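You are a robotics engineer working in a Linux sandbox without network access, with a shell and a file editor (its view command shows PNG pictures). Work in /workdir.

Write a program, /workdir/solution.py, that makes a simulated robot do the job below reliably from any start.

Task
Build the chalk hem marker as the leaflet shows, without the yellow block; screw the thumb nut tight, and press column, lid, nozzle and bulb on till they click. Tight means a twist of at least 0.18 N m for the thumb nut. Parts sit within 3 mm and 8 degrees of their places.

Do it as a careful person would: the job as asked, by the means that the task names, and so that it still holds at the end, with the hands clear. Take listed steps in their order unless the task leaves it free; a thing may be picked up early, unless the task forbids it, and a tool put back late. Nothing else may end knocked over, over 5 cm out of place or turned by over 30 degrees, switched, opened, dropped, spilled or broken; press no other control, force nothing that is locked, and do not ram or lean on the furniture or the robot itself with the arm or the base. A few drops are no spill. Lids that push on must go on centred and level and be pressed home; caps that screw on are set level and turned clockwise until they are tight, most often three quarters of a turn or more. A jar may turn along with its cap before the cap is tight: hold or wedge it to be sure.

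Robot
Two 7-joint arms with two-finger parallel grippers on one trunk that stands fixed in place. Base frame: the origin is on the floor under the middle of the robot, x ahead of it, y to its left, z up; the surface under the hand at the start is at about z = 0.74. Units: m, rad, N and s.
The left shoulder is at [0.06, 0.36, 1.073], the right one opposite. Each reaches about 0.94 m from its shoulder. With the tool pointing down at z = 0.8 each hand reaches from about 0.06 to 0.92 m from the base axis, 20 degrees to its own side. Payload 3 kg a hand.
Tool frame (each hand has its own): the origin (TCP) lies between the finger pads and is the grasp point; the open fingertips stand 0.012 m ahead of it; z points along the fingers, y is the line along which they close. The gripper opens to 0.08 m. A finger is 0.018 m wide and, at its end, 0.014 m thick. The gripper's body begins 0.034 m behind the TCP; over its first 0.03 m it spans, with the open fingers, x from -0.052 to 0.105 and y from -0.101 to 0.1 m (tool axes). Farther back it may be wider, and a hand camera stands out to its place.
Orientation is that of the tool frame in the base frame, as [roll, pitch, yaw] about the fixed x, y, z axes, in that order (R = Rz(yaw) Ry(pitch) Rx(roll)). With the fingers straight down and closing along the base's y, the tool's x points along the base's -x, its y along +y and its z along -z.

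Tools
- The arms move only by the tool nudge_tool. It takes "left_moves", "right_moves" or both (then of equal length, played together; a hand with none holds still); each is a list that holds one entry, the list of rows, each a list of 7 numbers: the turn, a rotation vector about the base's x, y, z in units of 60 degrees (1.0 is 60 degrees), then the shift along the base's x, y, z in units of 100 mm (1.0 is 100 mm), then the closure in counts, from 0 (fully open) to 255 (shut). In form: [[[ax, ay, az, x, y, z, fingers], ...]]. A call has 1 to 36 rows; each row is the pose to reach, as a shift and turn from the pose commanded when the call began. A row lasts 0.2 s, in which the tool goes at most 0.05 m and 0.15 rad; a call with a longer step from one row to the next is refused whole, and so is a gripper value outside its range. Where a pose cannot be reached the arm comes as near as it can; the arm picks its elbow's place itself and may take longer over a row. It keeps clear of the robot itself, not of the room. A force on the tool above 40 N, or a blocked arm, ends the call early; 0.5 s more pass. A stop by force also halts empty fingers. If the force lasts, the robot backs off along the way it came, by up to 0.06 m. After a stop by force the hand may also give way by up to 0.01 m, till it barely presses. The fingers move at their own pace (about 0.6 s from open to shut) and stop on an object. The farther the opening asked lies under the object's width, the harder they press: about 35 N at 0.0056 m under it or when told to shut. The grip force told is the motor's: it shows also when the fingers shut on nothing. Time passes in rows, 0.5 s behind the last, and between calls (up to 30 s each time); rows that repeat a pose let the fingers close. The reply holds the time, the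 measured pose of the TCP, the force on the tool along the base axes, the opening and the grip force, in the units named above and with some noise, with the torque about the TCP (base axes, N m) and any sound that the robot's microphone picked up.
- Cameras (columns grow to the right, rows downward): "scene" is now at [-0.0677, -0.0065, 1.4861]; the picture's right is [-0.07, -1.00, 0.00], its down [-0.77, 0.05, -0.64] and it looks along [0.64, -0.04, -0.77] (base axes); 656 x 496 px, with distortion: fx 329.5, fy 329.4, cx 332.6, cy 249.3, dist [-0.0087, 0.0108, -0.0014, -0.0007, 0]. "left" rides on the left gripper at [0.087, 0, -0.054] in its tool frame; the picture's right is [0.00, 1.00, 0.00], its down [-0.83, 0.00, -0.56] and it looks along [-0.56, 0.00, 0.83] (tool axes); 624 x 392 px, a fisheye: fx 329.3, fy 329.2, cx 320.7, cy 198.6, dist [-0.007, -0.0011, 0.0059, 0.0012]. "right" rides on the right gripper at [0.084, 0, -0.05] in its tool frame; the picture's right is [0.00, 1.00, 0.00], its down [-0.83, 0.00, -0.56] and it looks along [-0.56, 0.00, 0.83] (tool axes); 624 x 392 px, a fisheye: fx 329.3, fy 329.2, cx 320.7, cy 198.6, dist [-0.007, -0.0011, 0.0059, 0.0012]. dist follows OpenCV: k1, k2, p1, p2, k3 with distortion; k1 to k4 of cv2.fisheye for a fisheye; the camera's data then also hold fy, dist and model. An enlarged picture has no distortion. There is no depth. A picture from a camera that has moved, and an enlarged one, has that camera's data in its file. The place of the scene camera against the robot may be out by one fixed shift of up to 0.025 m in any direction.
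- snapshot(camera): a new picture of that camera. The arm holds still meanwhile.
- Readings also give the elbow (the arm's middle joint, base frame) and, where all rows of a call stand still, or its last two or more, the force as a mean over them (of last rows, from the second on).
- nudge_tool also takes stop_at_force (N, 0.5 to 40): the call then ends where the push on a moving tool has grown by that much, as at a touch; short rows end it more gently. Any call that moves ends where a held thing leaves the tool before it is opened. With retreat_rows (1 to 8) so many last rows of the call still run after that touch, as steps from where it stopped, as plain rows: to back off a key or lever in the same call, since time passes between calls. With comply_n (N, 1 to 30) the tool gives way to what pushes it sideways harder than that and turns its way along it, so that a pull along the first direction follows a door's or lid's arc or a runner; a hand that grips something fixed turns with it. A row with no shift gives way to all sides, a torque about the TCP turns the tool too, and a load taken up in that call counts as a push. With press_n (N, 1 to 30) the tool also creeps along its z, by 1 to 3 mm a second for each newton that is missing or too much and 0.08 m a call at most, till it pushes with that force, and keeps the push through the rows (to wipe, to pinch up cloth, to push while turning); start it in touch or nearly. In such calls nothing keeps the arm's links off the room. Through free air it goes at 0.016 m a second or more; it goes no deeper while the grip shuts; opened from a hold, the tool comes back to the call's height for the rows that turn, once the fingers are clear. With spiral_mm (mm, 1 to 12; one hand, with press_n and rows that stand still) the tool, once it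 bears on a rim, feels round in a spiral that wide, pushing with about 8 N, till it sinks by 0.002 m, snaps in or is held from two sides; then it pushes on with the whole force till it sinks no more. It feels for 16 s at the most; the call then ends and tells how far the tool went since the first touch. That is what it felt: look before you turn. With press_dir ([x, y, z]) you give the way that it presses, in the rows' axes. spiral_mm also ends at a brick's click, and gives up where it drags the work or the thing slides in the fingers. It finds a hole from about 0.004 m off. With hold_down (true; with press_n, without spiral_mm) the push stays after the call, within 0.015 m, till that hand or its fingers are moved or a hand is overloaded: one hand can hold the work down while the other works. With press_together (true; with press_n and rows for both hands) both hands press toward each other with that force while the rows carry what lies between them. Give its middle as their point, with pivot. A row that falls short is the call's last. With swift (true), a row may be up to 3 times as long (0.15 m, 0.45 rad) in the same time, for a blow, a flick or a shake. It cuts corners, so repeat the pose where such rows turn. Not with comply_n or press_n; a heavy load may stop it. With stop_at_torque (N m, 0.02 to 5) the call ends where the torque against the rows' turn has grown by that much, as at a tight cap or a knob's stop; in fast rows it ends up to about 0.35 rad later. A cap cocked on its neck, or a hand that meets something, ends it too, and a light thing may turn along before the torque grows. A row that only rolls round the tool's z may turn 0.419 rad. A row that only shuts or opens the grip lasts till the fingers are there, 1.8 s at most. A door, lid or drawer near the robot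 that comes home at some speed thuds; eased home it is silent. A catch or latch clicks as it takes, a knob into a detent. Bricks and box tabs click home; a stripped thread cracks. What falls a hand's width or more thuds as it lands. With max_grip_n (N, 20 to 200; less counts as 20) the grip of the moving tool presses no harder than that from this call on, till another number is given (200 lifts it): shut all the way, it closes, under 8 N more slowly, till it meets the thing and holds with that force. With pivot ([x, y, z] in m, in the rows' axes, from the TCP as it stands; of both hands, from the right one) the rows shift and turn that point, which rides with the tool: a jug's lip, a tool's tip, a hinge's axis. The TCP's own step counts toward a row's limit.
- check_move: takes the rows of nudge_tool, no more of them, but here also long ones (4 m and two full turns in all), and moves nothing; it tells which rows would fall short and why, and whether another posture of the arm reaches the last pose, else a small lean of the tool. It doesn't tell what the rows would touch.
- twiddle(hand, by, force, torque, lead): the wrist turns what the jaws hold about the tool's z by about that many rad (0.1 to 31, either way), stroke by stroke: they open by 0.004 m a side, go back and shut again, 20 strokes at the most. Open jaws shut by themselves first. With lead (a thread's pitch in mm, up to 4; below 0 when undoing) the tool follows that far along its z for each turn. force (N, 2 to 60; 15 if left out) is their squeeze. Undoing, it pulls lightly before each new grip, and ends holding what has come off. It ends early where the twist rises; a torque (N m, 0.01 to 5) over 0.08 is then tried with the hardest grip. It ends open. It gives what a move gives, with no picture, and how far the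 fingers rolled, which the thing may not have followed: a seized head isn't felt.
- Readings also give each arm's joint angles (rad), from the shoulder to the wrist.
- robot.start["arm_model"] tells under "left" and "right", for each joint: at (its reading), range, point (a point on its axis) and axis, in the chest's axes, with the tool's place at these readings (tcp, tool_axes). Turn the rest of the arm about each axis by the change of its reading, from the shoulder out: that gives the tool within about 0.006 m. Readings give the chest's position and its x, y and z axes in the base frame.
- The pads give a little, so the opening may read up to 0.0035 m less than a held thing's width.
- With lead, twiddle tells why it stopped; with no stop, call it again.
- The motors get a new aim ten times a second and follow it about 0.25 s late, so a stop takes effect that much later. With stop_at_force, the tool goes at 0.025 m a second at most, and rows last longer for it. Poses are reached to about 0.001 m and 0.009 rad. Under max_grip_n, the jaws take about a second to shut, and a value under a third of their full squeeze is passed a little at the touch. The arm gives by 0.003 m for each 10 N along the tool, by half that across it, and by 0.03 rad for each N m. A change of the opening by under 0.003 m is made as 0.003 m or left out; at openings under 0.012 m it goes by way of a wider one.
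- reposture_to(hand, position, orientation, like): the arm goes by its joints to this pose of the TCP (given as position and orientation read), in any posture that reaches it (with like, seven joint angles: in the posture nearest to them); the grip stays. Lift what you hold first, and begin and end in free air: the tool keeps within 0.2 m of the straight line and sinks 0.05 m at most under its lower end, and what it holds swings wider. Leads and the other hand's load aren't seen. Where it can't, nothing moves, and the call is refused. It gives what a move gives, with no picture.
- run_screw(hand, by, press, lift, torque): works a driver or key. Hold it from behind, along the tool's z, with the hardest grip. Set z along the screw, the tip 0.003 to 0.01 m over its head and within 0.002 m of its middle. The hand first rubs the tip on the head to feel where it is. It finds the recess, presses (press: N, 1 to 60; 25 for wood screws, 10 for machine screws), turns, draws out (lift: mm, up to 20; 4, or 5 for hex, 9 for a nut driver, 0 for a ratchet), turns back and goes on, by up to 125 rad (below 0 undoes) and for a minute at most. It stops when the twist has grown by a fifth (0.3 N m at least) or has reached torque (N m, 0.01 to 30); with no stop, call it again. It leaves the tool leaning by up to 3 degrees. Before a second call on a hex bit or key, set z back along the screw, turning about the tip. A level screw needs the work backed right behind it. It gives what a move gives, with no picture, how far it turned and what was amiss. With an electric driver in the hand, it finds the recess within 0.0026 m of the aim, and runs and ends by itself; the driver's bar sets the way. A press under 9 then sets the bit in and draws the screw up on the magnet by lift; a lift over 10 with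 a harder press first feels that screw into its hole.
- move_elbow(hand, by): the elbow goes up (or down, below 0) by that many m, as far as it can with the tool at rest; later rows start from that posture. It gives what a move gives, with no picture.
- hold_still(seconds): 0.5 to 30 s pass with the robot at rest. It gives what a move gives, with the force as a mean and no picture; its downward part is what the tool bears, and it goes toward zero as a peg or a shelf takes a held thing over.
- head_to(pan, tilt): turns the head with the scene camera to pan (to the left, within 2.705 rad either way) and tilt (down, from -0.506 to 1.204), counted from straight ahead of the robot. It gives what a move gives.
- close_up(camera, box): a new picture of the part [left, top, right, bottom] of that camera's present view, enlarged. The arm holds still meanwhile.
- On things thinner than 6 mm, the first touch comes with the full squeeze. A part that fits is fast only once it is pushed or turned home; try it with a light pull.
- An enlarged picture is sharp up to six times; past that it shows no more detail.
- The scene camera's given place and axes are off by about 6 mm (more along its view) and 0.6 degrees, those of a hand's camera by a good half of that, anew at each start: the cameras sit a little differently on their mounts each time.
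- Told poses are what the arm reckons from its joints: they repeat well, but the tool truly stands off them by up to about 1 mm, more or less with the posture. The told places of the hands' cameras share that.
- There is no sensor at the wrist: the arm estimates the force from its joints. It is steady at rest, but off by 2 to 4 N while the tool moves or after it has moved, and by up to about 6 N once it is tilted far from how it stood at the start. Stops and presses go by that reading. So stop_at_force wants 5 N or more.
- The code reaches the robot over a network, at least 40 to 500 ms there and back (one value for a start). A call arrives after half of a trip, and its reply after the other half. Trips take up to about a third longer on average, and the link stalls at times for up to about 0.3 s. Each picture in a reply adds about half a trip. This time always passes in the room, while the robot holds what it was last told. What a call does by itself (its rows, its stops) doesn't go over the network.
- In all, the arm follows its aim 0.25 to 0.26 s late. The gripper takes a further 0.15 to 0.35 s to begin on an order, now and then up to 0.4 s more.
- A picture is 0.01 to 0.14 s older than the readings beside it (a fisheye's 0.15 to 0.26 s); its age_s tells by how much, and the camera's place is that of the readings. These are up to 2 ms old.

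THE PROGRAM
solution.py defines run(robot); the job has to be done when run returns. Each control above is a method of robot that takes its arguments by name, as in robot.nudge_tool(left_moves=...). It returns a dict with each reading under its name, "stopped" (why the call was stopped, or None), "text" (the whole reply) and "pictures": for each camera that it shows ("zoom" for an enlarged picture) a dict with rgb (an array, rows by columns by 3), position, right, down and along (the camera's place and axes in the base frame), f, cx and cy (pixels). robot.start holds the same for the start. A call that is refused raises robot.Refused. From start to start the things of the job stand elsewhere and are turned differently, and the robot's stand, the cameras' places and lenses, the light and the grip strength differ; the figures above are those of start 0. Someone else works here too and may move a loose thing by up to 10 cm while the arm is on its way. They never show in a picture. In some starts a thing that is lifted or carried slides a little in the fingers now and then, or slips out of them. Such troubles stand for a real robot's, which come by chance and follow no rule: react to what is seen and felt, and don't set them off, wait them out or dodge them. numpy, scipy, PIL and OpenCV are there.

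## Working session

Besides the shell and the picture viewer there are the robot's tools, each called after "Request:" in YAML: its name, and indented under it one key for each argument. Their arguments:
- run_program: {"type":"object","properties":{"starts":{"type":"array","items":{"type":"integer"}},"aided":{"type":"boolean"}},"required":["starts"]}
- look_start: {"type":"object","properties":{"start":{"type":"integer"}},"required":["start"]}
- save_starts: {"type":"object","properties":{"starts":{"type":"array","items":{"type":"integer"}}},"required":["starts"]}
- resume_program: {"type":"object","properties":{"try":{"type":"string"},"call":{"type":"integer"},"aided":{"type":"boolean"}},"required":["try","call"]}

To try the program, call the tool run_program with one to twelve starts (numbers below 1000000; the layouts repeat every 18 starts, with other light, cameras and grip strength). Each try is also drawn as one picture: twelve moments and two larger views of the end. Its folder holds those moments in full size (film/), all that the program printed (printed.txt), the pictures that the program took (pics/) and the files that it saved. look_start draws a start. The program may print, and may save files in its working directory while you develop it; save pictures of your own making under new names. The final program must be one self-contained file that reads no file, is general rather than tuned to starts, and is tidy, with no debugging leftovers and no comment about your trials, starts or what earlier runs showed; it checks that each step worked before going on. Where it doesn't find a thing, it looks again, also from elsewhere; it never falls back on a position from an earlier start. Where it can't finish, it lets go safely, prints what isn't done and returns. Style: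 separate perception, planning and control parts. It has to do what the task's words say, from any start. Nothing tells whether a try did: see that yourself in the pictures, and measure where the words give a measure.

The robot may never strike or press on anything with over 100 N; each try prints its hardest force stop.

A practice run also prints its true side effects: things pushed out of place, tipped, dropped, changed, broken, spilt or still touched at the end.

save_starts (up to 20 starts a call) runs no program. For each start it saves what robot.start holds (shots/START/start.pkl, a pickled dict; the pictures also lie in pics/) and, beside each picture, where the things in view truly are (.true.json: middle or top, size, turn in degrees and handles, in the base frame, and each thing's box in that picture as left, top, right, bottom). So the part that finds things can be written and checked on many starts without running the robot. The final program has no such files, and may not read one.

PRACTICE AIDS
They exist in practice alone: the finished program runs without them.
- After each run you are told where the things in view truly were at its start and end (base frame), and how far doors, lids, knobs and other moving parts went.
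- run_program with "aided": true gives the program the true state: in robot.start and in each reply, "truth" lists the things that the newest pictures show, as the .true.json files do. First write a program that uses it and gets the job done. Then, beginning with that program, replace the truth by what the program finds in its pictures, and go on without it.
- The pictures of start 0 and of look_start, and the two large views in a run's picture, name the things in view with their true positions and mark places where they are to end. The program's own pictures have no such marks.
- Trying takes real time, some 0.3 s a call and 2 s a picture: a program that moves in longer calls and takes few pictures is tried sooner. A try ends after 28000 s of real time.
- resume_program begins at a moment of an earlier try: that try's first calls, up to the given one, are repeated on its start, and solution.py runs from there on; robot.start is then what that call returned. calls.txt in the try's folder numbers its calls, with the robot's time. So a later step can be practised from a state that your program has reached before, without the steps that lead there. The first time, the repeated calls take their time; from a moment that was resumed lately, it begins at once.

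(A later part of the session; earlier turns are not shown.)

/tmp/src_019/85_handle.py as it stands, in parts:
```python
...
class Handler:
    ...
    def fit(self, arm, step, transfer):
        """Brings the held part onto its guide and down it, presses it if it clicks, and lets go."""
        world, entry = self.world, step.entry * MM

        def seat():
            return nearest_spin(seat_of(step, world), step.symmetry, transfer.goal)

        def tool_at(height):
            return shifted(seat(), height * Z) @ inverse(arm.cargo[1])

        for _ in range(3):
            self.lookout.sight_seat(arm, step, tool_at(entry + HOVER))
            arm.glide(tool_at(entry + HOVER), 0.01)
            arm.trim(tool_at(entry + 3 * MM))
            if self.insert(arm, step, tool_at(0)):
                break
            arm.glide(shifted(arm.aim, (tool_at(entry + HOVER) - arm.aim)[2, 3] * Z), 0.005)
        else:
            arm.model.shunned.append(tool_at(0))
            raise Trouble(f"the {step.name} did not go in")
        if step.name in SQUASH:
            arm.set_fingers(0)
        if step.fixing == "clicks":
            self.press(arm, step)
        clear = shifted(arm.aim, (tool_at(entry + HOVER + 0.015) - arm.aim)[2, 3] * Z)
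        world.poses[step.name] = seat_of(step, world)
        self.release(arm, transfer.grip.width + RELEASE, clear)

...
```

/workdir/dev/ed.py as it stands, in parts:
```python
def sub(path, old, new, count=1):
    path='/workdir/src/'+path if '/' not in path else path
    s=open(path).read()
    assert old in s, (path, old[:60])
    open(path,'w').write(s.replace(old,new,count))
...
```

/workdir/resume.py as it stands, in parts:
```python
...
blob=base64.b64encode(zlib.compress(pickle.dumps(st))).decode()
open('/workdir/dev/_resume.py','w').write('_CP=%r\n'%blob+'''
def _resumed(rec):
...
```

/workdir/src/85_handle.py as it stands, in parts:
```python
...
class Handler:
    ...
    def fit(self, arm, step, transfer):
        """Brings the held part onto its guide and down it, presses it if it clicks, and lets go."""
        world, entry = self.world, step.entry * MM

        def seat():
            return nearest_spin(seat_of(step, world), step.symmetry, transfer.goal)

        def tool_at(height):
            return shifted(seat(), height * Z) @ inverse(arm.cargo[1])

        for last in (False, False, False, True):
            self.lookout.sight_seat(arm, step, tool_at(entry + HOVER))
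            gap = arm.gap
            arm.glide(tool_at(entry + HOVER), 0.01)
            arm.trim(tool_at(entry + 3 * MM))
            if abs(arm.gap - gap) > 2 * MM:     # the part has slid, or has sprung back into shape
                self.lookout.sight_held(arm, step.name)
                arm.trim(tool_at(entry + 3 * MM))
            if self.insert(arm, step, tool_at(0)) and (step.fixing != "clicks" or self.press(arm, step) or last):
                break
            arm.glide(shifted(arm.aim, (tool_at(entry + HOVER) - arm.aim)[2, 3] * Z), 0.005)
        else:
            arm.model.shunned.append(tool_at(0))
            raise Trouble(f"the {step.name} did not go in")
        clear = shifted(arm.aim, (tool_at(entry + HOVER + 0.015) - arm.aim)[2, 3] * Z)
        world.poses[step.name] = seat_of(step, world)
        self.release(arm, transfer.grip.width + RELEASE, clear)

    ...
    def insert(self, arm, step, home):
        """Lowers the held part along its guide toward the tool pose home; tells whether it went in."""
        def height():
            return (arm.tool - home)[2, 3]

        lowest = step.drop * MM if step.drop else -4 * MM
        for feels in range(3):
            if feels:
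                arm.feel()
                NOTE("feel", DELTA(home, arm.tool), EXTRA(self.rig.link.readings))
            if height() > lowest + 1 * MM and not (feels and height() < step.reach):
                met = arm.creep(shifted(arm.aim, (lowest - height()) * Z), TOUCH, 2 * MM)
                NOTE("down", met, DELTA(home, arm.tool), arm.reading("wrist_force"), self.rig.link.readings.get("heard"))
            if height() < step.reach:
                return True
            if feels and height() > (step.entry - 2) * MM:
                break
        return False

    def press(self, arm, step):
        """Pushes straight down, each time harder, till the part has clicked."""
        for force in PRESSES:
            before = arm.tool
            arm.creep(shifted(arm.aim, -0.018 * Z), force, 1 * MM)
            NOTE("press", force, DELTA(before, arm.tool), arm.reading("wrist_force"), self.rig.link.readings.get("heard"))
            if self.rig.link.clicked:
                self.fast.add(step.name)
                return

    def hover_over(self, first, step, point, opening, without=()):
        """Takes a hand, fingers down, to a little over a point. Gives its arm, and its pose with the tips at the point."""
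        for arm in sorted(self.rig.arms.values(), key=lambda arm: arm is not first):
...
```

```bash
cd /workdir; cat src/35_find.py
```

```text
# =============================================================================
# Perception: finding things
# =============================================================================

def mosaic(views):
    """One View of all that the first one shows, with the detail of the others (same camera pose)."""
    whole = copy.copy(views[0])
    scale = np.mean([view.f for view in views[1:]]) / whole.f
    whole.f, whole.centre, whole.size = whole.f * scale, whole.centre * scale, (whole.size * scale).astype(int)
    total, weights = 0, 0
    for k, view in enumerate(views):
        zoom = whole.f / view.f
        warp = np.c_[np.eye(2) * zoom, whole.centre - view.centre * zoom]
        inner = np.zeros(view.image.shape[:2], np.uint8)
        inner[2:-2, 2:-2] = 1
        weight = np.minimum(cv2.distanceTransform(inner, cv2.DIST_L1, 3), 20) * (1.0 if k else 1e-3) + (0 if k else 1e-6)
        weight = cv2.warpAffine(weight, warp, tuple(whole.size))[..., None] + 1e-9 * (k == 0)
        total = total + weight * cv2.warpAffine(view.image, warp, tuple(whole.size), borderMode=cv2.BORDER_REPLICATE)
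        weights = weights + weight
    whole.image = (total / weights).astype(np.float32)
    return whole


def without_lines(view, width):
    """The view without light lines thinner than so many pixels, such as the board's grid."""
    plain = copy.copy(view)
    plain.image = cv2.morphologyEx(view.image, cv2.MORPH_OPEN, np.ones((width, width)))
    return plain


def find_board(view):
    """The work board: a grey oblong on the lighter table. Gives its Fit."""
    cell = 0.005
    xs, ys = np.arange(0.1, 1.25, cell), np.arange(-0.85, 0.85, cell)
    grid = np.stack(np.broadcast_arrays(xs[:, None], ys, BOARD_TOP), -1)
    top = view.sample(view.project(grid))
    light = top.mean(2)
    table = np.median(top[light > np.percentile(light, 80)], 0)
    tint = top / table
    like = ramp(tint.mean(2), 0.9, 0.78) * ramp(tint.mean(2), 0.25, 0.4) * ramp(tint[..., 0] - tint[..., 2], 0.08, 0.03)
    offsets = np.stack(np.meshgrid(*[np.arange(-95, 96) * cell] * 2, indexing="ij"), -1)
    found = []
    for yaw in np.arange(-24, 25, 2) * DEG:
        beyond = (np.abs(offsets @ turn(yaw * Z)[:2, :2]) - BOARD_HALF).max(-1)
        kernel = np.where(np.abs(beyond) < 0.025, -np.sign(beyond), 0).astype(np.float32)
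        response = cv2.filter2D(like.astype(np.float32), -1, kernel)
        best = np.unravel_index(response.argmax(), response.shape)
        found.append((response[best], yaw, best))
    _, yaw, best = max(found)
    pose = frame(grid[best], turn(yaw * Z))
    view.grey = board_grey(view, World(pose))
    view = without_lines(view, 7)
    slack = [0.02] * 3 + [0.6 * DEG, 0.6 * DEG, 3 * DEG]
    return max((fit_pose(BOARD, shifted(pose, rise * ray), [view], slack, reach=0.015, prior=pose)
                for ray in [unit(view.camera[:3, 3] - pose[:3, 3])] for rise in (-0.025, 0, 0.025)),
               key=lambda fit: fit.support)


def board_grey(view, world):
    """The board's colour in a view, as a white balance for its camera."""
    spots = carry(world.board, [(x, y, 0) for x in np.linspace(-0.15, 0.15, 31) for y in np.linspace(-0.39, 0.39, 79)])
    pixels = view.project(spots)
    seen = view.inside(pixels) & ~hidden(view.camera[:3, 3], spots, world.bodies() + view.hand_bodies)
    return np.median(view.sample(pixels[seen][None])[0], 0) if seen.sum() > 30 else view.grey


def find_leaflet(view, world):
    """The leaflet's pose, by its print and then by the lines between its panels, and how well they show."""
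    light = view.image.mean(2)
    ink = np.minimum(cv2.morphologyEx(light, cv2.MORPH_BLACKHAT, np.ones((9, 9))) / light.clip(20), 0.15) / 0.15

    def best_pose(around, xs, ys, yaws, blur, inked, blank):
        poses = around @ np.array([frame((x, y, 0), rotation) for rotation in turn(yaws[:, None] * DEG * Z)
                                   for x in xs for y in ys])
        probes = carry(LEAFLET_SHEET, inked + blank)
        pixels = view.project(probes @ poses[:, :3, :3].transpose(0, 2, 1) + poses[:, None, :3, 3]).astype(np.float32)
        seen = cv2.remap(cv2.GaussianBlur(ink, (0, 0), blur), pixels[..., 0], pixels[..., 1], cv2.INTER_LINEAR)
        scores = seen[:, :len(inked)].mean(1) - seen[:, len(inked):].mean(1)
        return poses[scores.argmax()], scores.max()

    def lines(off):
        return [(0, y + off, z) for y in LEAFLET_COLUMNS for z in np.linspace(0.02, 0.27, 14)] \
            + [(0, y, z + off) for z in LEAFLET_ROWS for y in np.linspace(-0.195, 0.195, 22)]

    inside = [(0, y, z) for y in np.linspace(-0.2, 0.2, 16) for z in np.linspace(0.015, 0.29, 10)]
    around = [(0, y, z) for y in (-0.225, 0.225) for z in np.linspace(0.05, 0.29, 10)] \
        + [(0, y, 0.32) for y in np.linspace(-0.2, 0.2, 10)]
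    pose, _ = best_pose(shifted(world.board, -BOARD_THICKNESS * Z), np.arange(0.15, 0.42, 0.01),
                        np.arange(-0.3, 0.3, 0.01), np.arange(-28, 29, 4), 6, inside, around)
    steps = np.arange(-30, 31, 2) * MM
    return best_pose(pose, steps, steps, np.arange(-8, 8.1, 0.7), 1.2, lines(0), lines(5 * MM) + lines(-5 * MM))


@functools.lru_cache(None)
def attitudes(name):
    """The rotations in which a part can rest on a level top, in steps of yaw; upright ones first."""
    shape, symmetry = SHAPES[name], SYMMETRY[name]
    hull = ConvexHull(shape.corners)
    planes = hull.equations
    depth = -(planes[:, :3] @ shape.points.mean(0) + planes[:, 3])
    feet = shape.points.mean(0) + depth[:, None] * planes[:, :3]
    stable = np.flatnonzero((feet @ planes[:, :3].T + planes[:, 3]).max(1) < 1e-7)
    downs = [-Z]
    for down in planes[stable[np.argsort(depth[stable])], :3]:
        alike = spins(symmetry)[:, :3, :3] @ down
        if name in TWO_WAY_UP:
            alike = np.r_[alike, alike * (1, 1, -1)]
        if (alike @ np.array(downs).T).max() < np.cos(14 * DEG):
            downs.append(down)
    count = 4 * int(np.clip(shape.radius / (4 * MM), 5, 9))
    rotations = []
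    for down in downs:
        lay = turn(np.pi * X) if down[2] > 0.999 else swing(down, -Z)
        yaws = np.arange(count) * 2 * np.pi / count
        if abs(down[2]) > 0.999:
            yaws = yaws[:max(count // symmetry, 1)]
        rotations += [turn(yaw * Z) @ lay for yaw in yaws]
    return rotations


@dataclass
class Sighting:
    name: str
    pose: np.ndarray
    score: float
    worth: float    # the score with a bonus for explaining more of the picture

    @property
    def middle(self):
        return carry(self.pose, SHAPES[self.name].middle)


def rate(name, pose, view, others=()):
    """How well a picture bears out a part at a pose, from 0 to 1: by its edges, and by its colours."""
    shape = SHAPES[name]
    size = view.pixel_size(carry(pose, shape.middle))
    matches = Matches(shape, pose, view, others, max(3.0, 0.6 * MM / size))
    eye = view.camera[:3, 3]
    pick = np.flatnonzero((np.sum(shape.point_normals * unit(carry(inverse(pose), eye) - shape.points), 1) > 0.2)
                          & (shape.point_colours > 0))
    pick = pick[::len(pick) // 150 + 1]
    points = carry(pose, shape.points[pick] + 0.3 * MM * shape.point_normals[pick])
    pixels = view.project(points)
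    seen = view.inside(pixels) & ~hidden(eye, points, [(shape, pose), *others, *view.hand_bodies])
    if matches.count < 15 or seen.sum() < 0.15 * len(pick):
        return 0.0
    inside = view.sample(pixels[seen][None]) / view.grey
    fill = colour_likeness(inside)[0, np.arange(seen.sum()), shape.point_colours[pick[seen]]].mean()
    line = matches.line
    beside = line.pixels + line.normals * max(2.5, 1.5 * MM / size)
    beside_points = eye + view.rays(beside) * (size * view.f + 0.25)
    free = line.rim & ~hidden(eye, beside_points, [(shape, pose), *others, *view.hand_bodies])
    spill = 0.0
    if free.any() and MAIN_COLOUR[name] != "cream":
        outside = view.sample(beside[free][None]) / view.grey
        no_shadow = ramp(outside.max(2) / np.median(inside.max(2)).clip(0.05), 1.6, 1.2) if MAIN_COLOUR[name] == "black" else 1
        spill = np.mean(colour_likeness(outside)[..., COLOURS.index(MAIN_COLOUR[name])] * no_shadow)
    return float(matches.support(pose, max(1.0, 0.2 * MM / size)).mean() * np.sqrt(fill) * (1 - spill))


class Finder:
    """Looks for loose parts in one view: colour suggests places, templates poses, and fits decide."""

    CELL = 1.2 * MM     # the size of a pixel in the coarse search
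    SLIDE = 14          # how many of them a template slides each way

    def __init__(self, view, world, focus):
        self.view, self.world = view, world
        self.known = world.screens()
        self.zoom = min(view.pixel_size(focus) / self.CELL, 1.0)
        image = cv2.resize(view.image, None, fx=self.zoom, fy=self.zoom, interpolation=cv2.INTER_AREA)
        self.likeness = colour_likeness(image / view.grey)
        plain = cv2.morphologyEx(image, cv2.MORPH_OPEN, np.ones((3, 3))) / view.grey
        dx, dy = (cv2.Sobel(plain, -1, k, 1 - k, scale=0.125) for k in (1, 0))
        slopes = np.array([np.linalg.norm(dx * np.cos(a) + dy * np.sin(a), axis=2) for a in np.arange(8) * np.pi / 8])
        strongest = slopes.max(0)
        edges = (slopes / (strongest + 1e-6)) ** 4 * strongest / (strongest + 0.04) * (strongest > 0.012)
        edges = np.array([cv2.GaussianBlur(channel, (0, 0), 0.9) for channel in edges])
        self.maps = np.concatenate([edges, self.likeness.transpose(2, 0, 1)])
        self.open = self._open_ground()
        self.busy = cv2.dilate(((strongest > 0.04) & self.open).astype(np.uint8), np.ones((7, 7)))

    def _open_ground(self):
        """The pixels that show the table or a deck, and nothing else that is known already."""
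        mask = np.zeros(self.likeness.shape[:2], np.uint8)
        rows, columns = np.indices(mask.shape)
        ground = carry(inverse(self.world.board),
                       self.view.at_height(np.dstack([columns, rows]) / self.zoom, self.world.board[2, 3]))
        mask[(ground[..., 0] > -0.195) & (ground[..., 0] < 0.5) & (np.abs(ground[..., 1]) < 0.56)] = 1
        decks = [name for name in DECKS if "carriage" in self.world.poses]
        for shape, pose in self.world.bodies(decks) + self.view.hand_bodies:
            corners = carry(pose, shape.triangles)
            ahead = (carry(inverse(self.view.camera), corners)[..., 2] > 0.01).all(1)
            for triangle in (self.view.project(corners[ahead]) * self.zoom).round().astype(np.int32):
                cv2.fillConvexPoly(mask, triangle, 0)
        self.rim = cv2.dilate((np.abs(self.world.off_board(carry(self.world.board, ground)) - 0.002) < 0.006)
                              .astype(np.uint8), np.ones((3, 3))) > 0
        return cv2.erode(mask, np.ones((5, 5))) > 0

    def seeds(self, name, count):
        """Pixels about which the part's colour gathers."""
        shape, colour = SHAPES[name], COLOURS.index(MAIN_COLOUR[name])
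        like = self.likeness[..., colour] * self.open
        if MAIN_COLOUR[name] == "cream":
            like = like * self.busy * ~self.rim
        like = cv2.morphologyEx(like, cv2.MORPH_OPEN, np.ones((3, 3)))
        spread = np.clip(0.4 * shape.radius / self.CELL, 4, 14)
        mass = cv2.GaussianBlur(like, (0, 0), spread)
        side = 2 * int(2.2 * spread) + 1
        peaks = np.argwhere((mass == cv2.dilate(mass, np.ones((side, side)))) & (mass > 0.1))
        peaks = peaks[np.argsort(-mass[tuple(peaks.T)])][:count]
        return peaks[:, ::-1] / self.zoom

    def guesses(self, name, pixel):
        """Resting poses that put the part's colour at a pixel; at the board's edge also tipped over it."""
        shape, world = SHAPES[name], self.world
        tinted = shape.points[shape.point_colours == COLOURS.index(MAIN_COLOUR[name])].mean(0)
        for rotation in attitudes(name):
            height = (rotation @ tinted)[2] - (shape.corners @ rotation[2]).min()
            spot = self.view.at_height(pixel, world.board[2, 3] + height)
            tips = [np.eye(3)]
            if abs(world.off_board(spot)) < 0.7 * shape.radius + 5 * MM:
                local = carry(inverse(world.board), spot)[:2]
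                axis = (np.abs(local) - BOARD_HALF).argmax()
                hinge = np.cross(Z, world.board[:3, axis] * np.sign(local[axis]))
                most = np.arcsin(min(BOARD_THICKNESS / shape.radius, 0.5))
                tips += [turn(angle * hinge) for angle in np.arange(most, 6 * DEG, -14 * DEG)]
            for tip in tips:
                yield frame(spot - tip @ rotation @ tinted, tip @ rotation)
            for top, half in world.decks():
                spot = self.view.at_height(pixel, top[2, 3] + height)
                if np.all(np.abs(carry(inverse(top), spot)[:2]) < half):
                    yield frame(spot - rotation @ tinted, rotation)

    def grounded(self, name, pose):
        """The pose moved along the line of sight to where the part rests best, and how well it does."""
        ray = carry(pose, SHAPES[name].middle) - self.view.camera[:3, 3]
        lowest = carry(pose, SHAPES[name].corners)[:, 2].min() - self.world.board[2, 3]
        levels = np.r_[0, np.linspace(-BOARD_THICKNESS, 0, 4)[:-1],
                       [top[2, 3] - self.world.board[2, 3] for top, _ in self.world.decks()]]
        poses = [shifted(pose, (level - lowest) * ray / min(ray[2], -0.02)) for level in levels]
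        poises = poise(name, poses, self.world)
        best = (poises - 0.5 * np.abs(levels - lowest)).argmax()
        return poses[best], poises[best]

    def on_ray(self, pose, point, pixel):
        """The pose slid level till one of its points shows at a pixel."""
        now = carry(pose, point)
        return shifted(pose, self.view.at_height(pixel, now[2]) - now)

    def slid(self, name, pose, slide):
        """The best score of the part's template near a pose, and the pose where it has it."""
        shape, view = SHAPES[name], self.view
        line = outline(shape, pose, view, count=45)
        front = (shape.point_normals @ unit(carry(inverse(pose), view.camera[:3, 3])) > 0.2) & (shape.point_colours > 0)
        pick = np.flatnonzero(front)[::front.sum() // 30 + 1]
        if len(line.pixels) < 12:
            return 0.0, pose
        channels = np.r_[np.round(np.arctan2(line.normals[:, 1], line.normals[:, 0]) * 8 / np.pi).astype(int) % 8,
                         8 + shape.point_colours[pick]]
        pixels = np.r_[line.pixels, view.project(carry(pose, shape.points[pick]))]
        columns, rows = ((pixels + 0.5) * self.zoom - 0.5).round().astype(int).T
        shifts = np.arange(-slide, slide + 1)
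        values = self.maps[channels[:, None, None], np.clip(rows[:, None] + shifts, 0, self.maps.shape[1] - 1)[..., None],
                           np.clip(columns[:, None] + shifts, 0, self.maps.shape[2] - 1)[:, None]]
        weights = np.where(line.rim, 1.0, 0.5)
        scores = np.tensordot(weights / weights.sum(), values[:len(weights)], 1) * (0.2 + values[len(weights):].mean(0))
        row, column = np.unravel_index(scores.argmax(), scores.shape)
        pixel = view.project(carry(pose, shape.middle)) + shifts[[column, row]] / self.zoom
        return scores[row, column], self.on_ray(pose, shape.middle, pixel)

    def sighting(self, name, pixel):
        """The best Sighting of a part near a pixel."""
        shape, ranked = SHAPES[name], []
        slide = self.SLIDE + int(0.2 * shape.radius / self.CELL)
        for pose in self.guesses(name, pixel):
            score, pose = self.slid(name, pose, slide)
            ranked.append((score * usual(name, pose), pose))
        ranked = sorted(ranked, key=lambda entry: -entry[0])[:30]
        ranked = [(score, *self.grounded(name, pose)) for score, pose in ranked]
        ranked.sort(key=lambda entry: -entry[0] * entry[2])
        tried, found = [], []
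        for score, pose, _ in ranked:
            if len(tried) == 6 or (tried and score < 0.6 * ranked[0][0]):
                break
            if sum(angle_between(pose[:3, 2], other[:3, 2]) < 35 * DEG for other in tried) < (3 if found else 1):
                tried.append(pose)
                found.append(self.fitted(name, pose))
        return max(found, key=lambda sighting: sighting.worth)

    def fitted(self, name, pose):
        pose = fit_resting(name, pose, [self.view], self.world)
        score = rate(name, pose, self.view, self.known) * usual(name, pose) * poise(name, [pose], self.world)[0]
        return Sighting(name, pose, score, score * outline(SHAPES[name], pose, self.view, self.known).length ** 0.2)

    def again(self, name, pose):
        """The Sighting of a part that is thought to be near a pose."""
        return self.fitted(name, self.slid(name, pose, 8)[1])

    def search(self, names):
        """The best Sightings of the parts, no two in one place."""
        found = []
        for name in names:
            rivals = sum(MAIN_COLOUR[name] == MAIN_COLOUR[other] for other in SYMMETRY if other not in self.world.poses)
            found += [self.sighting(name, pixel) for pixel in self.seeds(name, rivals + 2)]
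        chosen = {}
        for sighting in sorted(found, key=lambda s: -s.score):
            if sighting.name not in chosen and sighting.score > SIGHTED and not any(
                    overlap(sighting, other) for other in chosen.values()):
                chosen[sighting.name] = sighting
        return chosen


SIGHTED, SURE = 0.35, 0.65      # scores from which a part counts as seen, and as seen well


def find_parts(view, world, names, focus):
    """Adds those of the parts that a view shows to the world: the large ones first, as they hide others."""
    sightings = {}
    large = [[name] for name in ("base", "column", "carriage") if name in names]
    for group in large + [[name for name in names if [name] not in large]]:
        for name, sighting in (Finder(view, world, focus).search(group) if group else {}).items():
            world.poses[name], sightings[name] = sighting.pose, sighting
            inside = world.off_board(sighting.middle) < -SHAPES[name].radius
            plain = inside and sighting.score > SURE and sighting.pose[2, 2] > 0.99 and lying_flat(name, sighting.pose, world) is not None
            (world.doubtful.discard if plain else world.doubtful.add)(name)
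    return sightings


def locate(name, view, world):
    """The Sighting of a part in a view of its last known place, or None."""
    finder = Finder(view, world.without([name]), world.middle(name))
    best = finder.again(name, world.poses[name])
    for other in finder.search([name]).values():
        if other.worth > best.worth * (1 if name in world.doubtful else 1.15):
            best = other
    return best if best.score > SIGHTED else None


def fit_freely(name, pose, view, world):
    """The Sighting of a part near a pose, with no thought of how it rests."""
    others = world.screens([name])
    fits = [fit_pose(SHAPES[name], pose, [view], [5 * MM] * 3 + [10 * DEG] * 3, others, reach) for reach in (2 * MM, 6 * MM)]
    score, pose = max(((rate(name, fit.pose, view, others), fit.pose) for fit in fits), key=lambda entry: entry[0])
    return Sighting(name, pose, score, score)


@functools.lru_cache(None)
def lookalikes(name):
    """Quarter turns of a part, in its own frame, after which it fills much the same room though it lies otherwise."""
    shape, found = SHAPES[name], [np.eye(4)]
    tree = cKDTree(shape.points)
    for rotation in Rotation.create_group("O").as_matrix():
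        motion = turned(np.eye(4), rotation, shape.points.mean(0))
        if np.mean(tree.query(carry(motion, shape.points))[0] < 5 * MM) > 0.75 \
                and all(apart(name, motion, other) > 3 * MM for other in found):
            found.append(motion)
    return found


def fit_in_both(name, guesses, views, world):
    """The Sightings of a part in two views, from the guess or its lookalike that suits both best."""
    def pair_from(pose):
        return [fit_freely(name, pose, view, world) for view in views]

    def merit(pair):
        return sum(sighting.score for sighting in pair)

    best = max(map(pair_from, guesses), key=merit)
    if merit(best) < 1.6:
        start = max(best, key=lambda sighting: sighting.score).pose
        rivals = [pair_from(start @ motion) for motion in lookalikes(name)]
        rivals = [pair_from(max(pair, key=lambda sighting: sighting.score).pose) for pair in rivals]
        best = max([best] + rivals, key=lambda pair: merit(pair) + 0.1 * (pair is best))
    return best


def at_depth_of(pose, known, point, view):
    """A fitted pose, moved along the line of sight till one of its points is as far off as in a known pose.

    A picture tells depth only by size, and that far less well than the place across it.
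    """
    ray = unit(carry(pose, point) - view.camera[:3, 3])
    return shifted(pose, ray * (ray @ (carry(known, point) - carry(pose, point))))


def anchored(pose, known, point, view, sideways=0.16):
    """Like at_depth_of, where the height is known; the known place counts by the weight sideways."""
    ray, miss = unit(carry(pose, point) - view.camera[:3, 3]), carry(known, point) - carry(pose, point)
    weighted = ray * (sideways, sideways, 1)
    step = ray * (weighted @ miss) / (weighted @ ray + 0.1)
    return shifted(pose, np.r_[step[:2], miss[2]])


def settled(name, pose):
    """The pose tipped into the nearest attitude in which the part can rest on a level top."""
    ups = np.array([rotation[2] for rotation in attitudes(name)]) @ spins(SYMMETRY[name])[:, :3, :3]
    ups = np.concatenate([ups, ups * (1, 1, -1)] if name in TWO_WAY_UP else [ups]).reshape(-1, 3)
    up = ups[(ups @ pose[2, :3]).argmax()]
    return turned(pose, swing(pose[:3, :3] @ up, Z), carry(pose, SHAPES[name].middle))


def lying_flat(name, pose, world):
    """The pose in which a part lies flat on the board or on the table, if it is close to this one; else None."""
    shape = SHAPES[name]
    rest = world.rested(shape, settled(name, pose))
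    close = angle_between(rest[:3, 2], pose[:3, 2]) < 4 * DEG and abs((rest - pose)[2, 3]) < 3.5 * MM
    return rest if close and poise(name, [rest], world)[0] > 0.95 else None


def fit_held(shape, hold, view, others, wobble):
    """Fits a part between the fingers, where it may have slid or swung. Gives a Fit in the tool's frame.

    wobble is how far it may lean against the pads.
    """
    tool = view.tool
    slack = [2 * MM, 0.7 * MM, 1.5 * MM, wobble, 5 * DEG, wobble]
    down = -tool[2, :3] * (1, 0, 1)
    slips = [(down * drop + aside * X, swung) for drop in (0, 5, 10, 16, 22) for aside in (0, -5, 5)
             for swung in (0, -14, 14) if drop <= 5 or not aside]
    starts = sorted(((tool @ frame(slide * MM, turn(swung * DEG * Y)) @ hold, 0.005 * (np.linalg.norm(slide) + abs(swung)))
                     for slide, swung in slips), key=lambda start: start[1])
    best = fit_from_starts(shape, starts, view, slack, others, enough=0.72, axes=tool[:3, :3],
                           pivot=carry(inverse(hold), PAD_MIDDLE * Z))
    steady = at_depth_of(best.pose, tool @ hold, np.zeros(3), view)
    slid = np.linalg.norm((steady - best.pose)[:3, 3]) > 2 * MM
    return replace(best, pose=inverse(tool) @ (best.pose if slid else steady))


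def pushed(pose, view, steps):
    """Starts for fitting a thing that may have been pushed by some of these steps (mm) along the board."""
    ahead = unit(np.cross(Z, view.camera[:3, 0]))
    shifts = [sign * step * way for step in steps for way in (ahead, np.cross(Z, ahead)) for sign in (1, -1)]
    return [(shifted(pose, shift * MM), 0.01 * np.linalg.norm(shift)) for shift in [0 * Z] + shifts]


def fit_built(name, pose, spot, view, others):
    """Fits a part of the marker, which keeps its height but may have been pushed; it is exact at the given spot."""
    point = carry(inverse(pose), spot)
    spin = 0.01 * DEG if SYMMETRY[name] == ROUND else 2 * DEG
    slack = [2 * MM, 2 * MM, 1.2 * MM, 0.6 * DEG, 0.6 * DEG, spin]
    fit = fit_from_starts(SHAPES[name], pushed(pose, view, (2.5, 5)), view, slack, others, 2 * MM, pivot=point)
    found = anchored(fit.pose, pose, point, view)
    return replace(fit, pose=turned(found, swing(found[:3, 2], Z), carry(found, point)))


def fit_marker(view, world):
    """Fits all that is built as one thing that may have been pushed and turned. Gives a Fit of the base."""
    base = world.poses["base"]
    whole = Shape.joined([(SHAPES[name], inverse(base) @ world.poses[name]) for name in world.built])
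    column = carry(base, np.r_[BASE_PEG, 0] * MM)
    starts = [(turned(pose, turn(yaw * DEG * Z), column), handicap + 0.003 * abs(yaw))
              for yaw in (0, -6, 6, -12, -18, -24) for pose, handicap in pushed(base, view, (6,) if yaw in (0, -12) else ())]
    slack = [5 * MM, 5 * MM, 0.5 * MM, 0.2 * DEG, 0.2 * DEG, 6 * DEG]
    return fit_from_starts(whole, starts, view, slack, world.screens(world.built), 6 * MM, 0.7)


def fit_on_guide(step, seat, view, others):
    """The best Sighting of a part at any height along its guide."""
    slack = [2 * MM, 2 * MM, 2 * MM, 3 * DEG, 3 * DEG, 0.01 * DEG if step.symmetry == ROUND else 3 * DEG]
    poses = [fit_pose(SHAPES[step.name], shifted(seat, height * MM * Z), [view], slack, others, 3 * MM).pose
             for height in np.arange(0, step.entry + 3, 4)]
    score, pose = max(((rate(step.name, pose, view, others), pose) for pose in poses), key=lambda entry: entry[0])
    return Sighting(step.name, pose, score, score)


def calibrate_mount(views):
    """Where a hand's camera truly sits, from views of the open pads in the tool's frame. Gives a Fit of the mount."""
    told = views[0].mount
    fits = [fit_pose(OPEN_PADS, frame(depth * MM * told[:3, 2]), views, [0.006] * 6, reach=5 * MM,
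                     prior=np.eye(4), pivot=told[:3, 3]) for depth in (-12, -6, 0, 6, 12)]
    best = max(fits, key=lambda fit: fit.support)
    return Fit(inverse(best.pose) @ told, best.support)


def overlap(first, second):
    """Whether two Sightings claim the same room."""
    a, b = (carry(s.pose, SHAPES[s.name].points[::3]) for s in (first, second))
    return max(np.mean(cKDTree(p).query(q)[0] < 4 * MM) for p, q in ((a, b), (b, a))) > 0.25


def usual(name, pose):
    """A little less than 1 for a pose in which such a part is seldom found."""
    if name in ("nozzle", "bulb"):
        return 1.0 if abs(pose[2, 2]) < 0.5 or pose[2, 2] > 0.97 else 0.85
    return 1.0 if pose[2, 2] > 0.75 else 0.85


def poise(name, poses, world):
    """How well a part would rest at each pose, from 0.4 to 1: on the ground, and with its weight held."""
    shape, poses = SHAPES[name], np.array(poses)
    points = shape.probes @ poses[:, :3, :3].transpose(0, 2, 1)
    distances = world.over_ground(points + poses[:, None, :3, 3])
    gaps = distances.min(1)
    touching = distances < np.maximum(gaps, 0)[:, None] + 1.5 * MM
    arms = (points - (poses[:, :3, :3] @ shape.points.mean(0))[:, None])[..., :2] @ disc(1, 8).T
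    overhang = -np.where(touching[..., None], arms, -1).max(1).min(1)
    return (1 - 0.4 * ramp(np.abs(gaps), 1 * MM, 6 * MM)) * (1 - 0.3 * ramp(overhang, 1.5 * MM, 6 * MM))


def fit_resting(name, pose, views, world):
    """Fits a loose part near a pose; away from the board's edge it keeps close to that pose's lean."""
    shape = SHAPES[name]
    at_edge = abs(world.off_board(carry(pose, shape.middle))) < shape.radius
    tip = 8 * DEG if at_edge else 2 * DEG
    slack = [5 * MM, 5 * MM, 1.5 * MM if at_edge else 0.8 * MM, tip, tip, 12 * DEG]
    return fit_pose(shape, pose, views, slack, world.screens([name]), 2 * MM + 0.06 * shape.radius).pose
```

```bash
cd /workdir; cat dev/ed.py; cat > /tmp/e6.py <<'E'
import sys; sys.path.insert(0,'/workdir/dev')
from ed import *
f='85_handle.py'
sub(f,'''        for last in (False, False, False, True):
''','''        pressed = False
        for _ in range(4):
''')
sub(f,'''            if self.insert(arm, step, tool_at(0)) and (step.fixing != "clicks" or self.press(arm, step) or last):
                break
''','''            if self.insert(arm, step, tool_at(0)):
                if step.fixing != "clicks" or self.press(arm, step) or pressed:
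                    break
                pressed = True      # with no click it may stand beside its peg, so it is set on once more
''')
sub(f,'''            if height() < step.reach:
                return True
''','''            if height() < step.reach or self.rig.link.clicked:
                return True
''')
sub(f,'''        """Pushes straight down, each time harder, till the part has clicked."""
''','''        """Pushes straight down, each time harder, till the part has clicked; tells whether it has."""
''')
sub(f,'''                self.fast.add(step.name)
                return

''','''                self.fast.add(step.name)
                return True
        return False

''')
E
python3 /tmp/e6.py; cat src/50_arm.py src/55_route.py; cat dev/t28.py; cat dev/ctx.py
```

```text
def sub(path, old, new, count=1):
    path='/workdir/src/'+path if '/' not in path else path
    s=open(path).read()
    assert old in s, (path, old[:60])
    open(path,'w').write(s.replace(old,new,count))
def cut(path, a, b, new):
    path='/workdir/src/'+path if '/' not in path else path
    s=open(path).read()
    i=s.index(a); j=s.index(b,i) if b else len(s)
    open(path,'w').write(s[:i]+new+s[j:])
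# =============================================================================
# Planning: reach and clearance
# =============================================================================

class ArmModel:
    """Forward and inverse kinematics of one arm, for many poses at once."""

    REST = np.array([0.15, 0.1, 0.0, 2.0, 0.0, 1.1, 0.0])
    LOW = np.array([-1.9, -1.5, -1.4, 0.62, -1.9, -0.3])       # the postures that plans keep to
    HIGH = np.array([1.9, 1.55, 1.4, 2.98, 1.9, 2.9])

    def __init__(self, told, chest):
        self.zero = np.array(told["at"])
        self.roll_range = np.array(told["range"][6])
        self.points = np.array(told["point"]) + chest
        self.axes = unit(np.array(told["axis"]))
        self.tool = frame(np.array(told["tcp"]) + chest, np.array(told["tool_axes"]).T)
        self.roll_sign = np.sign(self.axes[6] @ self.tool[:3, 2])
        self.shoulder = self.points[0]
        self.solved = {}
        self.shunned = []       # tool poses at which something went wrong

    def forward(self, joints):
        """Tool poses, and the points and axes of the joints, for rows of joint angles."""
        count = len(joints)
        rotation, shift = np.tile(np.eye(3), (count, 1, 1)), np.zeros((count, 3))
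        points, axes = np.zeros((2, count, 7, 3))
        for k, (point, axis) in enumerate(zip(self.points, self.axes)):
            points[:, k], axes[:, k] = rotation @ point + shift, rotation @ axis
            angle = (joints[:, k] - self.zero[k])[:, None, None]
            cross = np.cross(np.eye(3), axis)
            rotation = rotation @ (np.eye(3) + np.sin(angle) * cross + (1 - np.cos(angle)) * cross @ cross)
            shift = points[:, k] - rotation @ point
        poses = np.tile(np.eye(4), (count, 1, 1))
        poses[:, :3, :3], poses[:, :3, 3] = rotation, shift
        return poses @ self.tool, points, axes

    def solve(self, poses, seed=None, rounds=30):
        """Joint angles for tool poses, and how comfortably each is reached (below 0: not at all)."""
        poses = np.asarray(poses).reshape(-1, 4, 4)
        joints = np.tile(self.REST if seed is None else seed, (len(poses), 1))
        for k in range(rounds):
            reached, points, axes = self.forward(joints)
            error = np.c_[poses[:, :3, 3] - reached[:, :3, 3], 0.3 * np.cross(reached[:, :3, 2], poses[:, :3, 2])]
            jacobian = np.concatenate([np.cross(axes, reached[:, None, :3, 3] - points), 0.3 * axes], 2)[:, :6]
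            jacobian[..., 3:] -= reached[:, None, :3, 2] * np.sum(jacobian[..., 3:] * reached[:, None, :3, 2], 2,
                                                                  keepdims=True)
            ease = (self.REST - joints)[:, :6] * [0.1, 0, 0.25, 0, 0.1, 0.05] * (k < rounds - 6)
            rest = error - np.einsum("njk,nj->nk", jacobian, ease)
            gram = jacobian.transpose(0, 2, 1) @ jacobian + 3e-4 * np.eye(6)
            step = ease + (jacobian @ np.linalg.solve(gram, rest[..., None]))[..., 0]
            step *= np.minimum(1, 0.4 / np.maximum(np.abs(step).max(1, keepdims=True), 1e-9))
            joints[:, :6] = np.clip(joints[:, :6] + step, self.LOW - 0.1, self.HIGH + 0.1)
        reached = self.forward(joints)[0]
        local = reached[:, :3, :3].transpose(0, 2, 1) @ poses[:, :3, :3]
        roll = joints[:, 6] + self.roll_sign * np.arctan2(local[:, 1, 0], local[:, 0, 0])
        middle = self.roll_range.mean()
        joints[:, 6] = (roll - middle + np.pi) % (2 * np.pi) + middle - np.pi
        margins = np.c_[joints[:, :6] - self.LOW, self.HIGH - joints[:, :6],
                        np.ptp(self.roll_range) / 2 - 0.25 - np.abs(joints[:, 6] - middle)]
        missed = (np.linalg.norm(reached[:, :3, 3] - poses[:, :3, 3], axis=1) > 1 * MM) | (local[:, 2, 2] < 0.9999)
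        return joints, np.where(missed, -1.0, margins.min(1))

    @staticmethod
    def cells(poses):
        """Keys that are equal for tool poses so close that one posture stands for all."""
        return np.c_[poses[:, :3, 3] / 0.015, poses[:, :3, 2] * 30, poses[:, :3, 0] * 30].round()

    def posture(self, pose):
        """Like solve, for one pose and only roughly."""
        key = tuple(self.cells(pose[None])[0])
        if key not in self.solved:
            self.solved[key] = [result[0] for result in self.solve(pose)]
        return self.solved[key]

    def distrust(self, poses):
        """For each tool pose, how many of the shunned ones it is like."""
        return sum((np.linalg.norm(poses[:, :3, 3] - other[:3, 3], axis=1) < 0.02)
                   & (np.sum(poses[:, :3, :3] * other[:3, :3], (1, 2)) > 1 + 2 * np.cos(20 * DEG)) for other in self.shunned)

    def limb_balls(self, joints):
        """Centres of the LIMB_BALLS, for rows of joint angles."""
        _, points, axes = self.forward(np.reshape(joints, (-1, 7)))
        wrist, elbow = points[:, None, 5], points[:, None, 3]
        return wrist + LIMB_BALLS[:, :1] * (elbow - wrist) + LIMB_BALLS[:, 1:2] * axes[:, None, 5]


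# Balls that hold the forearm: share of the way from the wrist to the elbow, shift along the wrist's axis, radius.
LIMB_BALLS = np.array([(0, aside, 0.06) for aside in (-0.08, -0.04, 0, 0.04, 0.08)]
                      + [(share, aside, 0.05) for share in (0.18, 0.36) for aside in (-0.07, 0, 0.07)]
                      + [(0.55, 0, 0.075), (1, 0, 0.1)])
OPEN = 0.08         # the widest opening of the fingers
FINGERTIP = 0.012   # how far their tips stand ahead of the TCP


CAMERA_TURN = turn(-34 * DEG * Y)
HAND_BODY = np.array([[(-20, -102, -60), (20, 102, -34)],         # palm
                      [(-30, -102, -112), (30, 102, -60)],
                      [(-52, -18, -78), (-20, 18, -39)],          # box beside the palm
                      [(20, -8, -104), (56, 8, -78)],             # camera stalk
                      [(56, -8, -90), (86, 8, -62)],
                      [(-46, -90, -150), (46, 90, -100)],         # flange and wrist
                      [(-55, -55, -290), (55, 55, -150)]]) * MM
CAMERA_BOX = np.array([[(-13, -15, -28), (13, 15, 0)]]) * MM      # along the camera's axes, from its lens
CAMERA_PLACE = frame((0.085, 0, -0.052), CAMERA_TURN)


def finger_boxes(gap):
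    """The fingers as boxes in the tool frame (lowest and highest corners); the first two are the tips."""
    half = gap / 2 / MM
    finger = np.array([[(-9, half, -7), (9, half + 14.5, 12)],
                       [(-10, half + 7, -16), (10, half + 22, -7)],
                       [(-10.5, half + 12, -34), (10.5, half + 26.5, -16)]])
    mirrored = finger.copy()
    mirrored[:, :, 1] = -finger[:, ::-1, 1]
    return np.stack([finger, mirrored], 1).reshape(-1, 2, 3) * MM


def box_distances(boxes, points):
    """For each box, its distance to the nearest of the points (0 if one is inside)."""
    if not len(points):
        return np.full(len(boxes), 1.0)
    boxes, points = boxes.astype(np.float32), points.astype(np.float32)
    outside = np.maximum(np.maximum(boxes[:, None, 0] - points, points - boxes[:, None, 1]), 0)
    return np.sqrt(np.einsum("bpk,bpk->bp", outside, outside).min(1))


def box_corners(boxes):
    picks = np.array(list(itertools.product((0, 1), repeat=3)))
    return boxes[:, picks, np.arange(3)]


class Obstacles:
    """The surfaces that a hand must keep clear of."""

    def __init__(self, world, without=(), extra=()):
        self.world = world
        bodies = world.bodies(without) + list(extra)
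        clouds = [carry(pose, shape.points) for shape, pose in bodies] + [carry(world.board, BOARD_RIM)]
        self.points = np.concatenate(clouds)
        self.tree = cKDTree(self.points)

    def _distances(self, boxes, pose, points):
        corners = carry(pose, box_corners(boxes))
        above = self.world.in_the_open(corners).min(1)
        local = carry(inverse(pose), points)
        near = np.all((local > boxes[:, 0].min(0) - 0.04) & (local < boxes[:, 1].max(0) + 0.04), 1)
        return np.minimum(np.minimum(above, 0.04), box_distances(boxes, local[near]))

    def room(self, tool, gap, cargo=None):
        """Clearances, up to 4 cm: of the fingers, of the rest of the hand, and of a (shape, hold) cargo."""
        points = self.points[np.linalg.norm(self.points - carry(tool, (0, 0, -0.06)), axis=1) < 0.3]
        fingers = self._distances(finger_boxes(gap), tool, points).min()
        body = min(self._distances(HAND_BODY, tool, points).min(),
                   self._distances(CAMERA_BOX, tool @ CAMERA_PLACE, points).min())
        if cargo is None:
            return fingers, body, 0.04
        shape, hold = cargo
        box = np.array([[shape.corners.min(0), shape.corners.max(0)]])
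        return fingers, body, self._distances(box, tool @ hold, points).min()

    def limb_room(self, model, joints):
        """The least clearance of the forearm in rows of joint angles."""
        balls = model.limb_balls(joints)
        nearest = self.tree.query(balls, distance_upper_bound=0.2)[0]
        return (np.minimum(nearest, self.world.in_the_open(balls)) - LIMB_BALLS[:, 2]).min()


# =============================================================================
# Planning: routes and viewpoints
# =============================================================================

DOWN = np.diag([-1.0, 1.0, -1.0])     # the tool pointing down, its camera toward the robot
ROW_SHIFT, ROW_TURN = 0.045, 0.14     # the longest steps of a row
CARRY_SHIFT = 0.032                   # and with a part in the hand


def between(start, goal, shares, roll=None):
    """Poses on the straight way from start to goal; roll is the turn about the tool's z on the way."""
    lean = turn_vector(swing(start[:3, 2], goal[:3, 2]))
    if roll is None:
        roll = short_roll(start, goal)
    return [frame(start[:3, 3] + s * (goal[:3, 3] - start[:3, 3]), turn(s * lean) @ start[:3, :3] @ turn(s * roll * Z))
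            for s in shares]


def short_roll(start, goal):
    rest = (swing(start[:3, 2], goal[:3, 2]) @ start[:3, :3]).T @ goal[:3, :3]
    return np.arctan2(rest[1, 0], rest[0, 0])


def straight(start, goal, step=ROW_SHIFT):
    """Rows from start to goal."""
    angle = np.hypot(angle_between(start[:3, 2], goal[:3, 2]), short_roll(start, goal))
    rows = int(np.ceil(max(np.linalg.norm(goal[:3, 3] - start[:3, 3]) / step, angle / ROW_TURN - 0.03, 1e-6)))
    return between(start, goal, np.arange(1, rows + 1) / rows)


def eased(start, rows):
    """The rows with the first and the last at half speed."""
    first = between(start, rows[0], [0.5]) + rows
    return first[:-1] + between(first[-2], first[-1], [0.5, 1])


def plan_route(model, joints, start, goal, obstacles, gap, cargo=None):
    """Rows that take the tool up, across and down to the goal clear of everything, or None.

    A part is carried slowly and no higher than need be, so that it would not fall far.
    """
    bearings = [np.arctan2(*(pose[:2, 3] - model.shoulder[:2])[::-1]) for pose in (start, goal)]
    wanted = model.roll_sign * (model.solve(goal)[0][0, 6] - joints[6]) - (bearings[1] - bearings[0])
    roll = short_roll(start, goal)
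    roll += 2 * np.pi * np.round((wanted - roll) / (2 * np.pi))
    angle = np.hypot(roll, angle_between(start[:3, 2], goal[:3, 2]))
    distance = np.linalg.norm((goal - start)[:2, 3])
    ends = min(min(obstacles.room(pose, gap, cargo)) for pose in (start, goal))
    margin = min(0.018 if cargo else 0.028, max(0.8 * ends, 0.3 * (distance + 0.1 * angle)))
    step, lowest = CARRY_SHIFT if cargo else ROW_SHIFT, min(start[2, 3], goal[2, 3])

    def clear(pose, least):
        return min(obstacles.room(pose, gap, cargo)) >= least

    def lifted(pose, height):
        return shifted(pose, (height - pose[2, 3]) * Z)

    def righted(pose, share):
        return turned(pose, turn(share * turn_vector(swing(pose[:3, 2], unit(0.15 * X - Z)))), pose[:3, 3])

    for detour, rise, righting in ((0, 0, 0), (0, 0, 1), (0, 0.05, 1), (0.4, 0, 0), (0.4, 0.08, 1), (0.7, 0.15, 1)):
        bow = detour * (np.r_[model.shoulder[:2] + (0.42, 0), 0] - (start + goal)[:3, 3] / 2) * (1, 1, 0)
        length = distance + np.pi * np.linalg.norm(bow)
        shares = np.linspace(0, 1, int(np.ceil(max(length / (0.8 * step), angle / ROW_TURN, 1))) + 1)
        track = [righted(shifted(pose, swell * bow), righting * min(1.5 * swell, 1))
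                 for swell, pose in zip(np.sin(np.pi * shares), between(start, goal, shares, roll))]
        levels = [(lowest if cargo else pose[2, 3]) + rise + np.arange(0, 0.3, 0.01) for pose in track]
        floors = np.array([next((z for z in heights if clear(lifted(pose, z), margin)), heights[-1])
                           for pose, heights in zip(track, levels)])
        floors[[0, -1]] = np.maximum(floors[[0, -1]], (start[2, 3], goal[2, 3]))
        heights = (floors - (1.2 if cargo else 0.6) * max(length, 0.1 * angle) * np.abs(shares[:, None] - shares)).max(1)
        corners = [start] + [lifted(pose, z) for pose, z in zip(track, heights)] + [goal]
        rows = [row for a, b in zip(corners, corners[1:]) if not np.allclose(a, b, atol=1e-4) for row in straight(a, b, step)]
        rows = eased(start, rows or [goal])
        if all(clear(row, min(0.7 * ends, 4 * MM)) for row in rows):
            solved, comfort = model.solve(rows)
            if comfort.min() > -0.1 and obstacles.limb_room(model, solved) > 8 * MM:
                return rows
    return None


def plan_view(model, mount, tool, target, distance, obstacles, bodies, gap, avoid=(), slant=34 * DEG, margin=0.025):
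    """A tool pose from which the hand's camera sees the target, or None.

    The view is about slant off the vertical, and comes from another side than the directions to avoid.
    """
    poses, costs = [], []
    for yaw, pitch, stretch in itertools.product(np.arange(0, 360, 20) * DEG, np.array([-25, -12, 0, 12, 25]) * DEG,
                                                 (1.0, 1.3, 1.7)):
        rotation = turn(yaw * Z) @ turn(pitch * Y) @ DOWN
        along = rotation @ mount[:3, 2]
        pose = frame(target - distance * stretch * along - rotation @ mount[:3, 3], rotation)
        crowding = sum(ramp(angle_between(along, other), 50 * DEG, 0) for other in avoid)
        way = np.linalg.norm(pose[:3, 3] - tool[:3, 3]) + 0.1 * abs(short_roll(tool, pose))
        poses.append(pose)
        costs.append(way + 0.5 * abs(angle_between(along, -Z) - slant) + 0.6 * (stretch - 1) + 1.5 * crowding)
    joints, comfort = model.solve(poses)
    for k in np.argsort(np.array(costs) + 0.8 * ramp(comfort, 0.6, 0.1) + model.distrust(np.array(poses))):
        if comfort[k] < 0.1 or min(*obstacles.room(poses[k], gap), obstacles.limb_room(model, joints[k])) < margin:
            continue
        if not hidden(carry(poses[k], mount[:3, 3]), target[None], bodies)[0]:
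            return poses[k]
    return None


def plan_sight(model, mount, hover, spots, obstacles, bodies, gap, cargo):
    """The pose near a hovering one from which the hand's camera best sees some spots, past what the hand holds."""
    back, side = unit(np.cross(Z, hover[:3, 1])), hover[:3, 1]
    options = []
    for x, y, z in itertools.product((12, 30, 55, 0), (0, 30, -30, 60, -60), (0, 20)):
        shift = (x * back + y * side + z * Z) * MM
        pose = shifted(hover, shift)
        camera = pose @ mount
        local = carry(inverse(camera), spots)
        unseen = hidden(camera[:3, 3], spots, bodies + hand_bodies(pose, gap) + [(cargo[0], pose @ cargo[1])]) \
            | np.any(np.abs(local[:, :2]) > local[:, 2:] * (1.1, 0.75), 1)
        options.append((np.linalg.norm(shift - 8 * MM * back) + 0.15 * unseen.mean(), pose))
    for _, pose in sorted(options, key=lambda option: option[0]):
        if min(obstacles.room(pose, gap, cargo)) > 4 * MM and model.posture(pose)[1] > 0:
            return pose
    return hover


def plan_upright(model, tool, position, obstacles, gap):
    """A pose with the fingers straight down at a position, rolled like the tool as far as there is room; or None."""
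    poses = np.array([frame(position, turn(yaw * DEG * Z) @ DOWN) for yaw in range(0, 360, 15)])
    comfort = model.solve(poses)[1]
    for k in np.argsort([abs(short_roll(tool, pose)) for pose in poses] + 3 * ramp(comfort, 0.3, 0)):
        if comfort[k] > 0 and min(obstacles.room(poses[k], gap)) > 1 * MM:
            return poses[k]
    return None


from t20 import *
import collections
c=Ctx('020_start23','pipe'); w=c.world; models=c.models; name='pipe'
seat=seat_end(models,w,name); G=grips_of(name); ob=Obstacles(w,[name])
lean=lambda g:round(angle_between(G[g].tool[:3,2],-Z)/DEG)
desc=lambda g:(lean(g),*(G[g].tool[:3,3]*1e3).round().astype(int)[[0,2]].tolist())
ends=[g for g in range(len(G)) if G[g].width>0.05]
print('end grips',collections.Counter(lean(g) for g in ends))
for h in HANDS:
    ok={g:r[0] for g in ends for r in [seat.best(h,g,20)] if r}
    print(h,'seat ok',{l:(sum(lean(g)==l for g in ok),round(min(v for g,v in ok.items() if lean(g)==l),1)) for l in sorted({lean(g) for g in ok})})
    side=[r for r in attitudes(name) if abs(r[2,0])>0.9][0]
    P=collections.defaultdict(list)
    for rest in rests_at(w,name,np.array([0.55,-0.1,0.749]),side,8):
        p=pick_end(models,w,name,rest)
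        for g in ends:
            r=p.best(h,g,20)
            if r: P[g].append(r[0])
"""Ctx(run, part): world/models at a checkpoint; .view(call) gives the View of that close_up call."""
from logs import *
import os
if not os.environ.get('NOLOAD'): S=load(79)
import _sol as S
from _sol import *
np.set_printoptions(linewidth=200,legacy='1.25',suppress=True)
def DELTA(a,b): return 'd%s r%s'%(' '.join('%.1f'%v for v in (b-a)[:3,3]*1e3),' '.join('%.1f'%v for v in turn_vector(b[:3,:3]@a[:3,:3].T)/DEG))
_logs={}
class Ctx:
    def __init__(s,run,part):
        s.dir='/workdir/runs/'+run; st=s.st=pickle.load(open(s.dir+'/cp_%s.pkl'%part.split()[0],'rb'))
        if run not in _logs: _logs.clear(); _logs[run]=pickle.load(open(s.dir+'/log.pkl','rb'))
        s.start,s.log=_logs[run]; s.files=sorted(glob.glob(s.dir+'/pics/*_zoom.png'))
        s.world=w=World(st['board']); w.poses=dict(st['poses']); w.built=list(st['built']); w.doubtful=set(st['doubtful'])
        s0=st['start']; s.models={h:ArmModel(s0['arm_model'][h],np.array(s0['chest position'])) for h in HANDS}
        s.told={h:inverse(toolpose(s0,h))@camera_pose(s0['pictures'][h]) for h in HANDS}; s.told['scene']=camera_pose(s0['pictures']['scene'])
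        s.notes=open(s.dir+'/notes.txt').read().splitlines()
    def last(s,call): return next(r for n,k,r in s.log[:call][::-1] if not isinstance(r,str) and 'left_position' in r)
    def view(s,call):
        n,k,r=s.log[call-1]; assert n=='close_up',n
        p=dict(r['pictures']['zoom']); p['rgb']=cv2.imread(s.files[sum(x[0]=='close_up' and not isinstance(x[2],str) for x in s.log[:call])-1])[...,::-1].copy()
        c=k['camera']; mount,grey=s.st['scene'] if c=='scene' else s.st['arms'][c][:2]
        v=View(p,camera_pose(p)@inverse(s.told[c]),mount,grey); v.hand=c
        if c!='scene': v.gap=s.last(call)[c+'_finger_gap']; v.hand_bodies=hand_bodies(v.tool,v.gap)
        return v
    def pics(s,a,b): return [i for i in range(a,b+1) if s.log[i-1][0]=='close_up']
def show(items,out='/tmp/m.png',cols=4,w=400):
    sheet([overlay(S,v,b,crop=False,count=200) for v,b,l in items],out,cols,w,[l for v,b,l in items])
```

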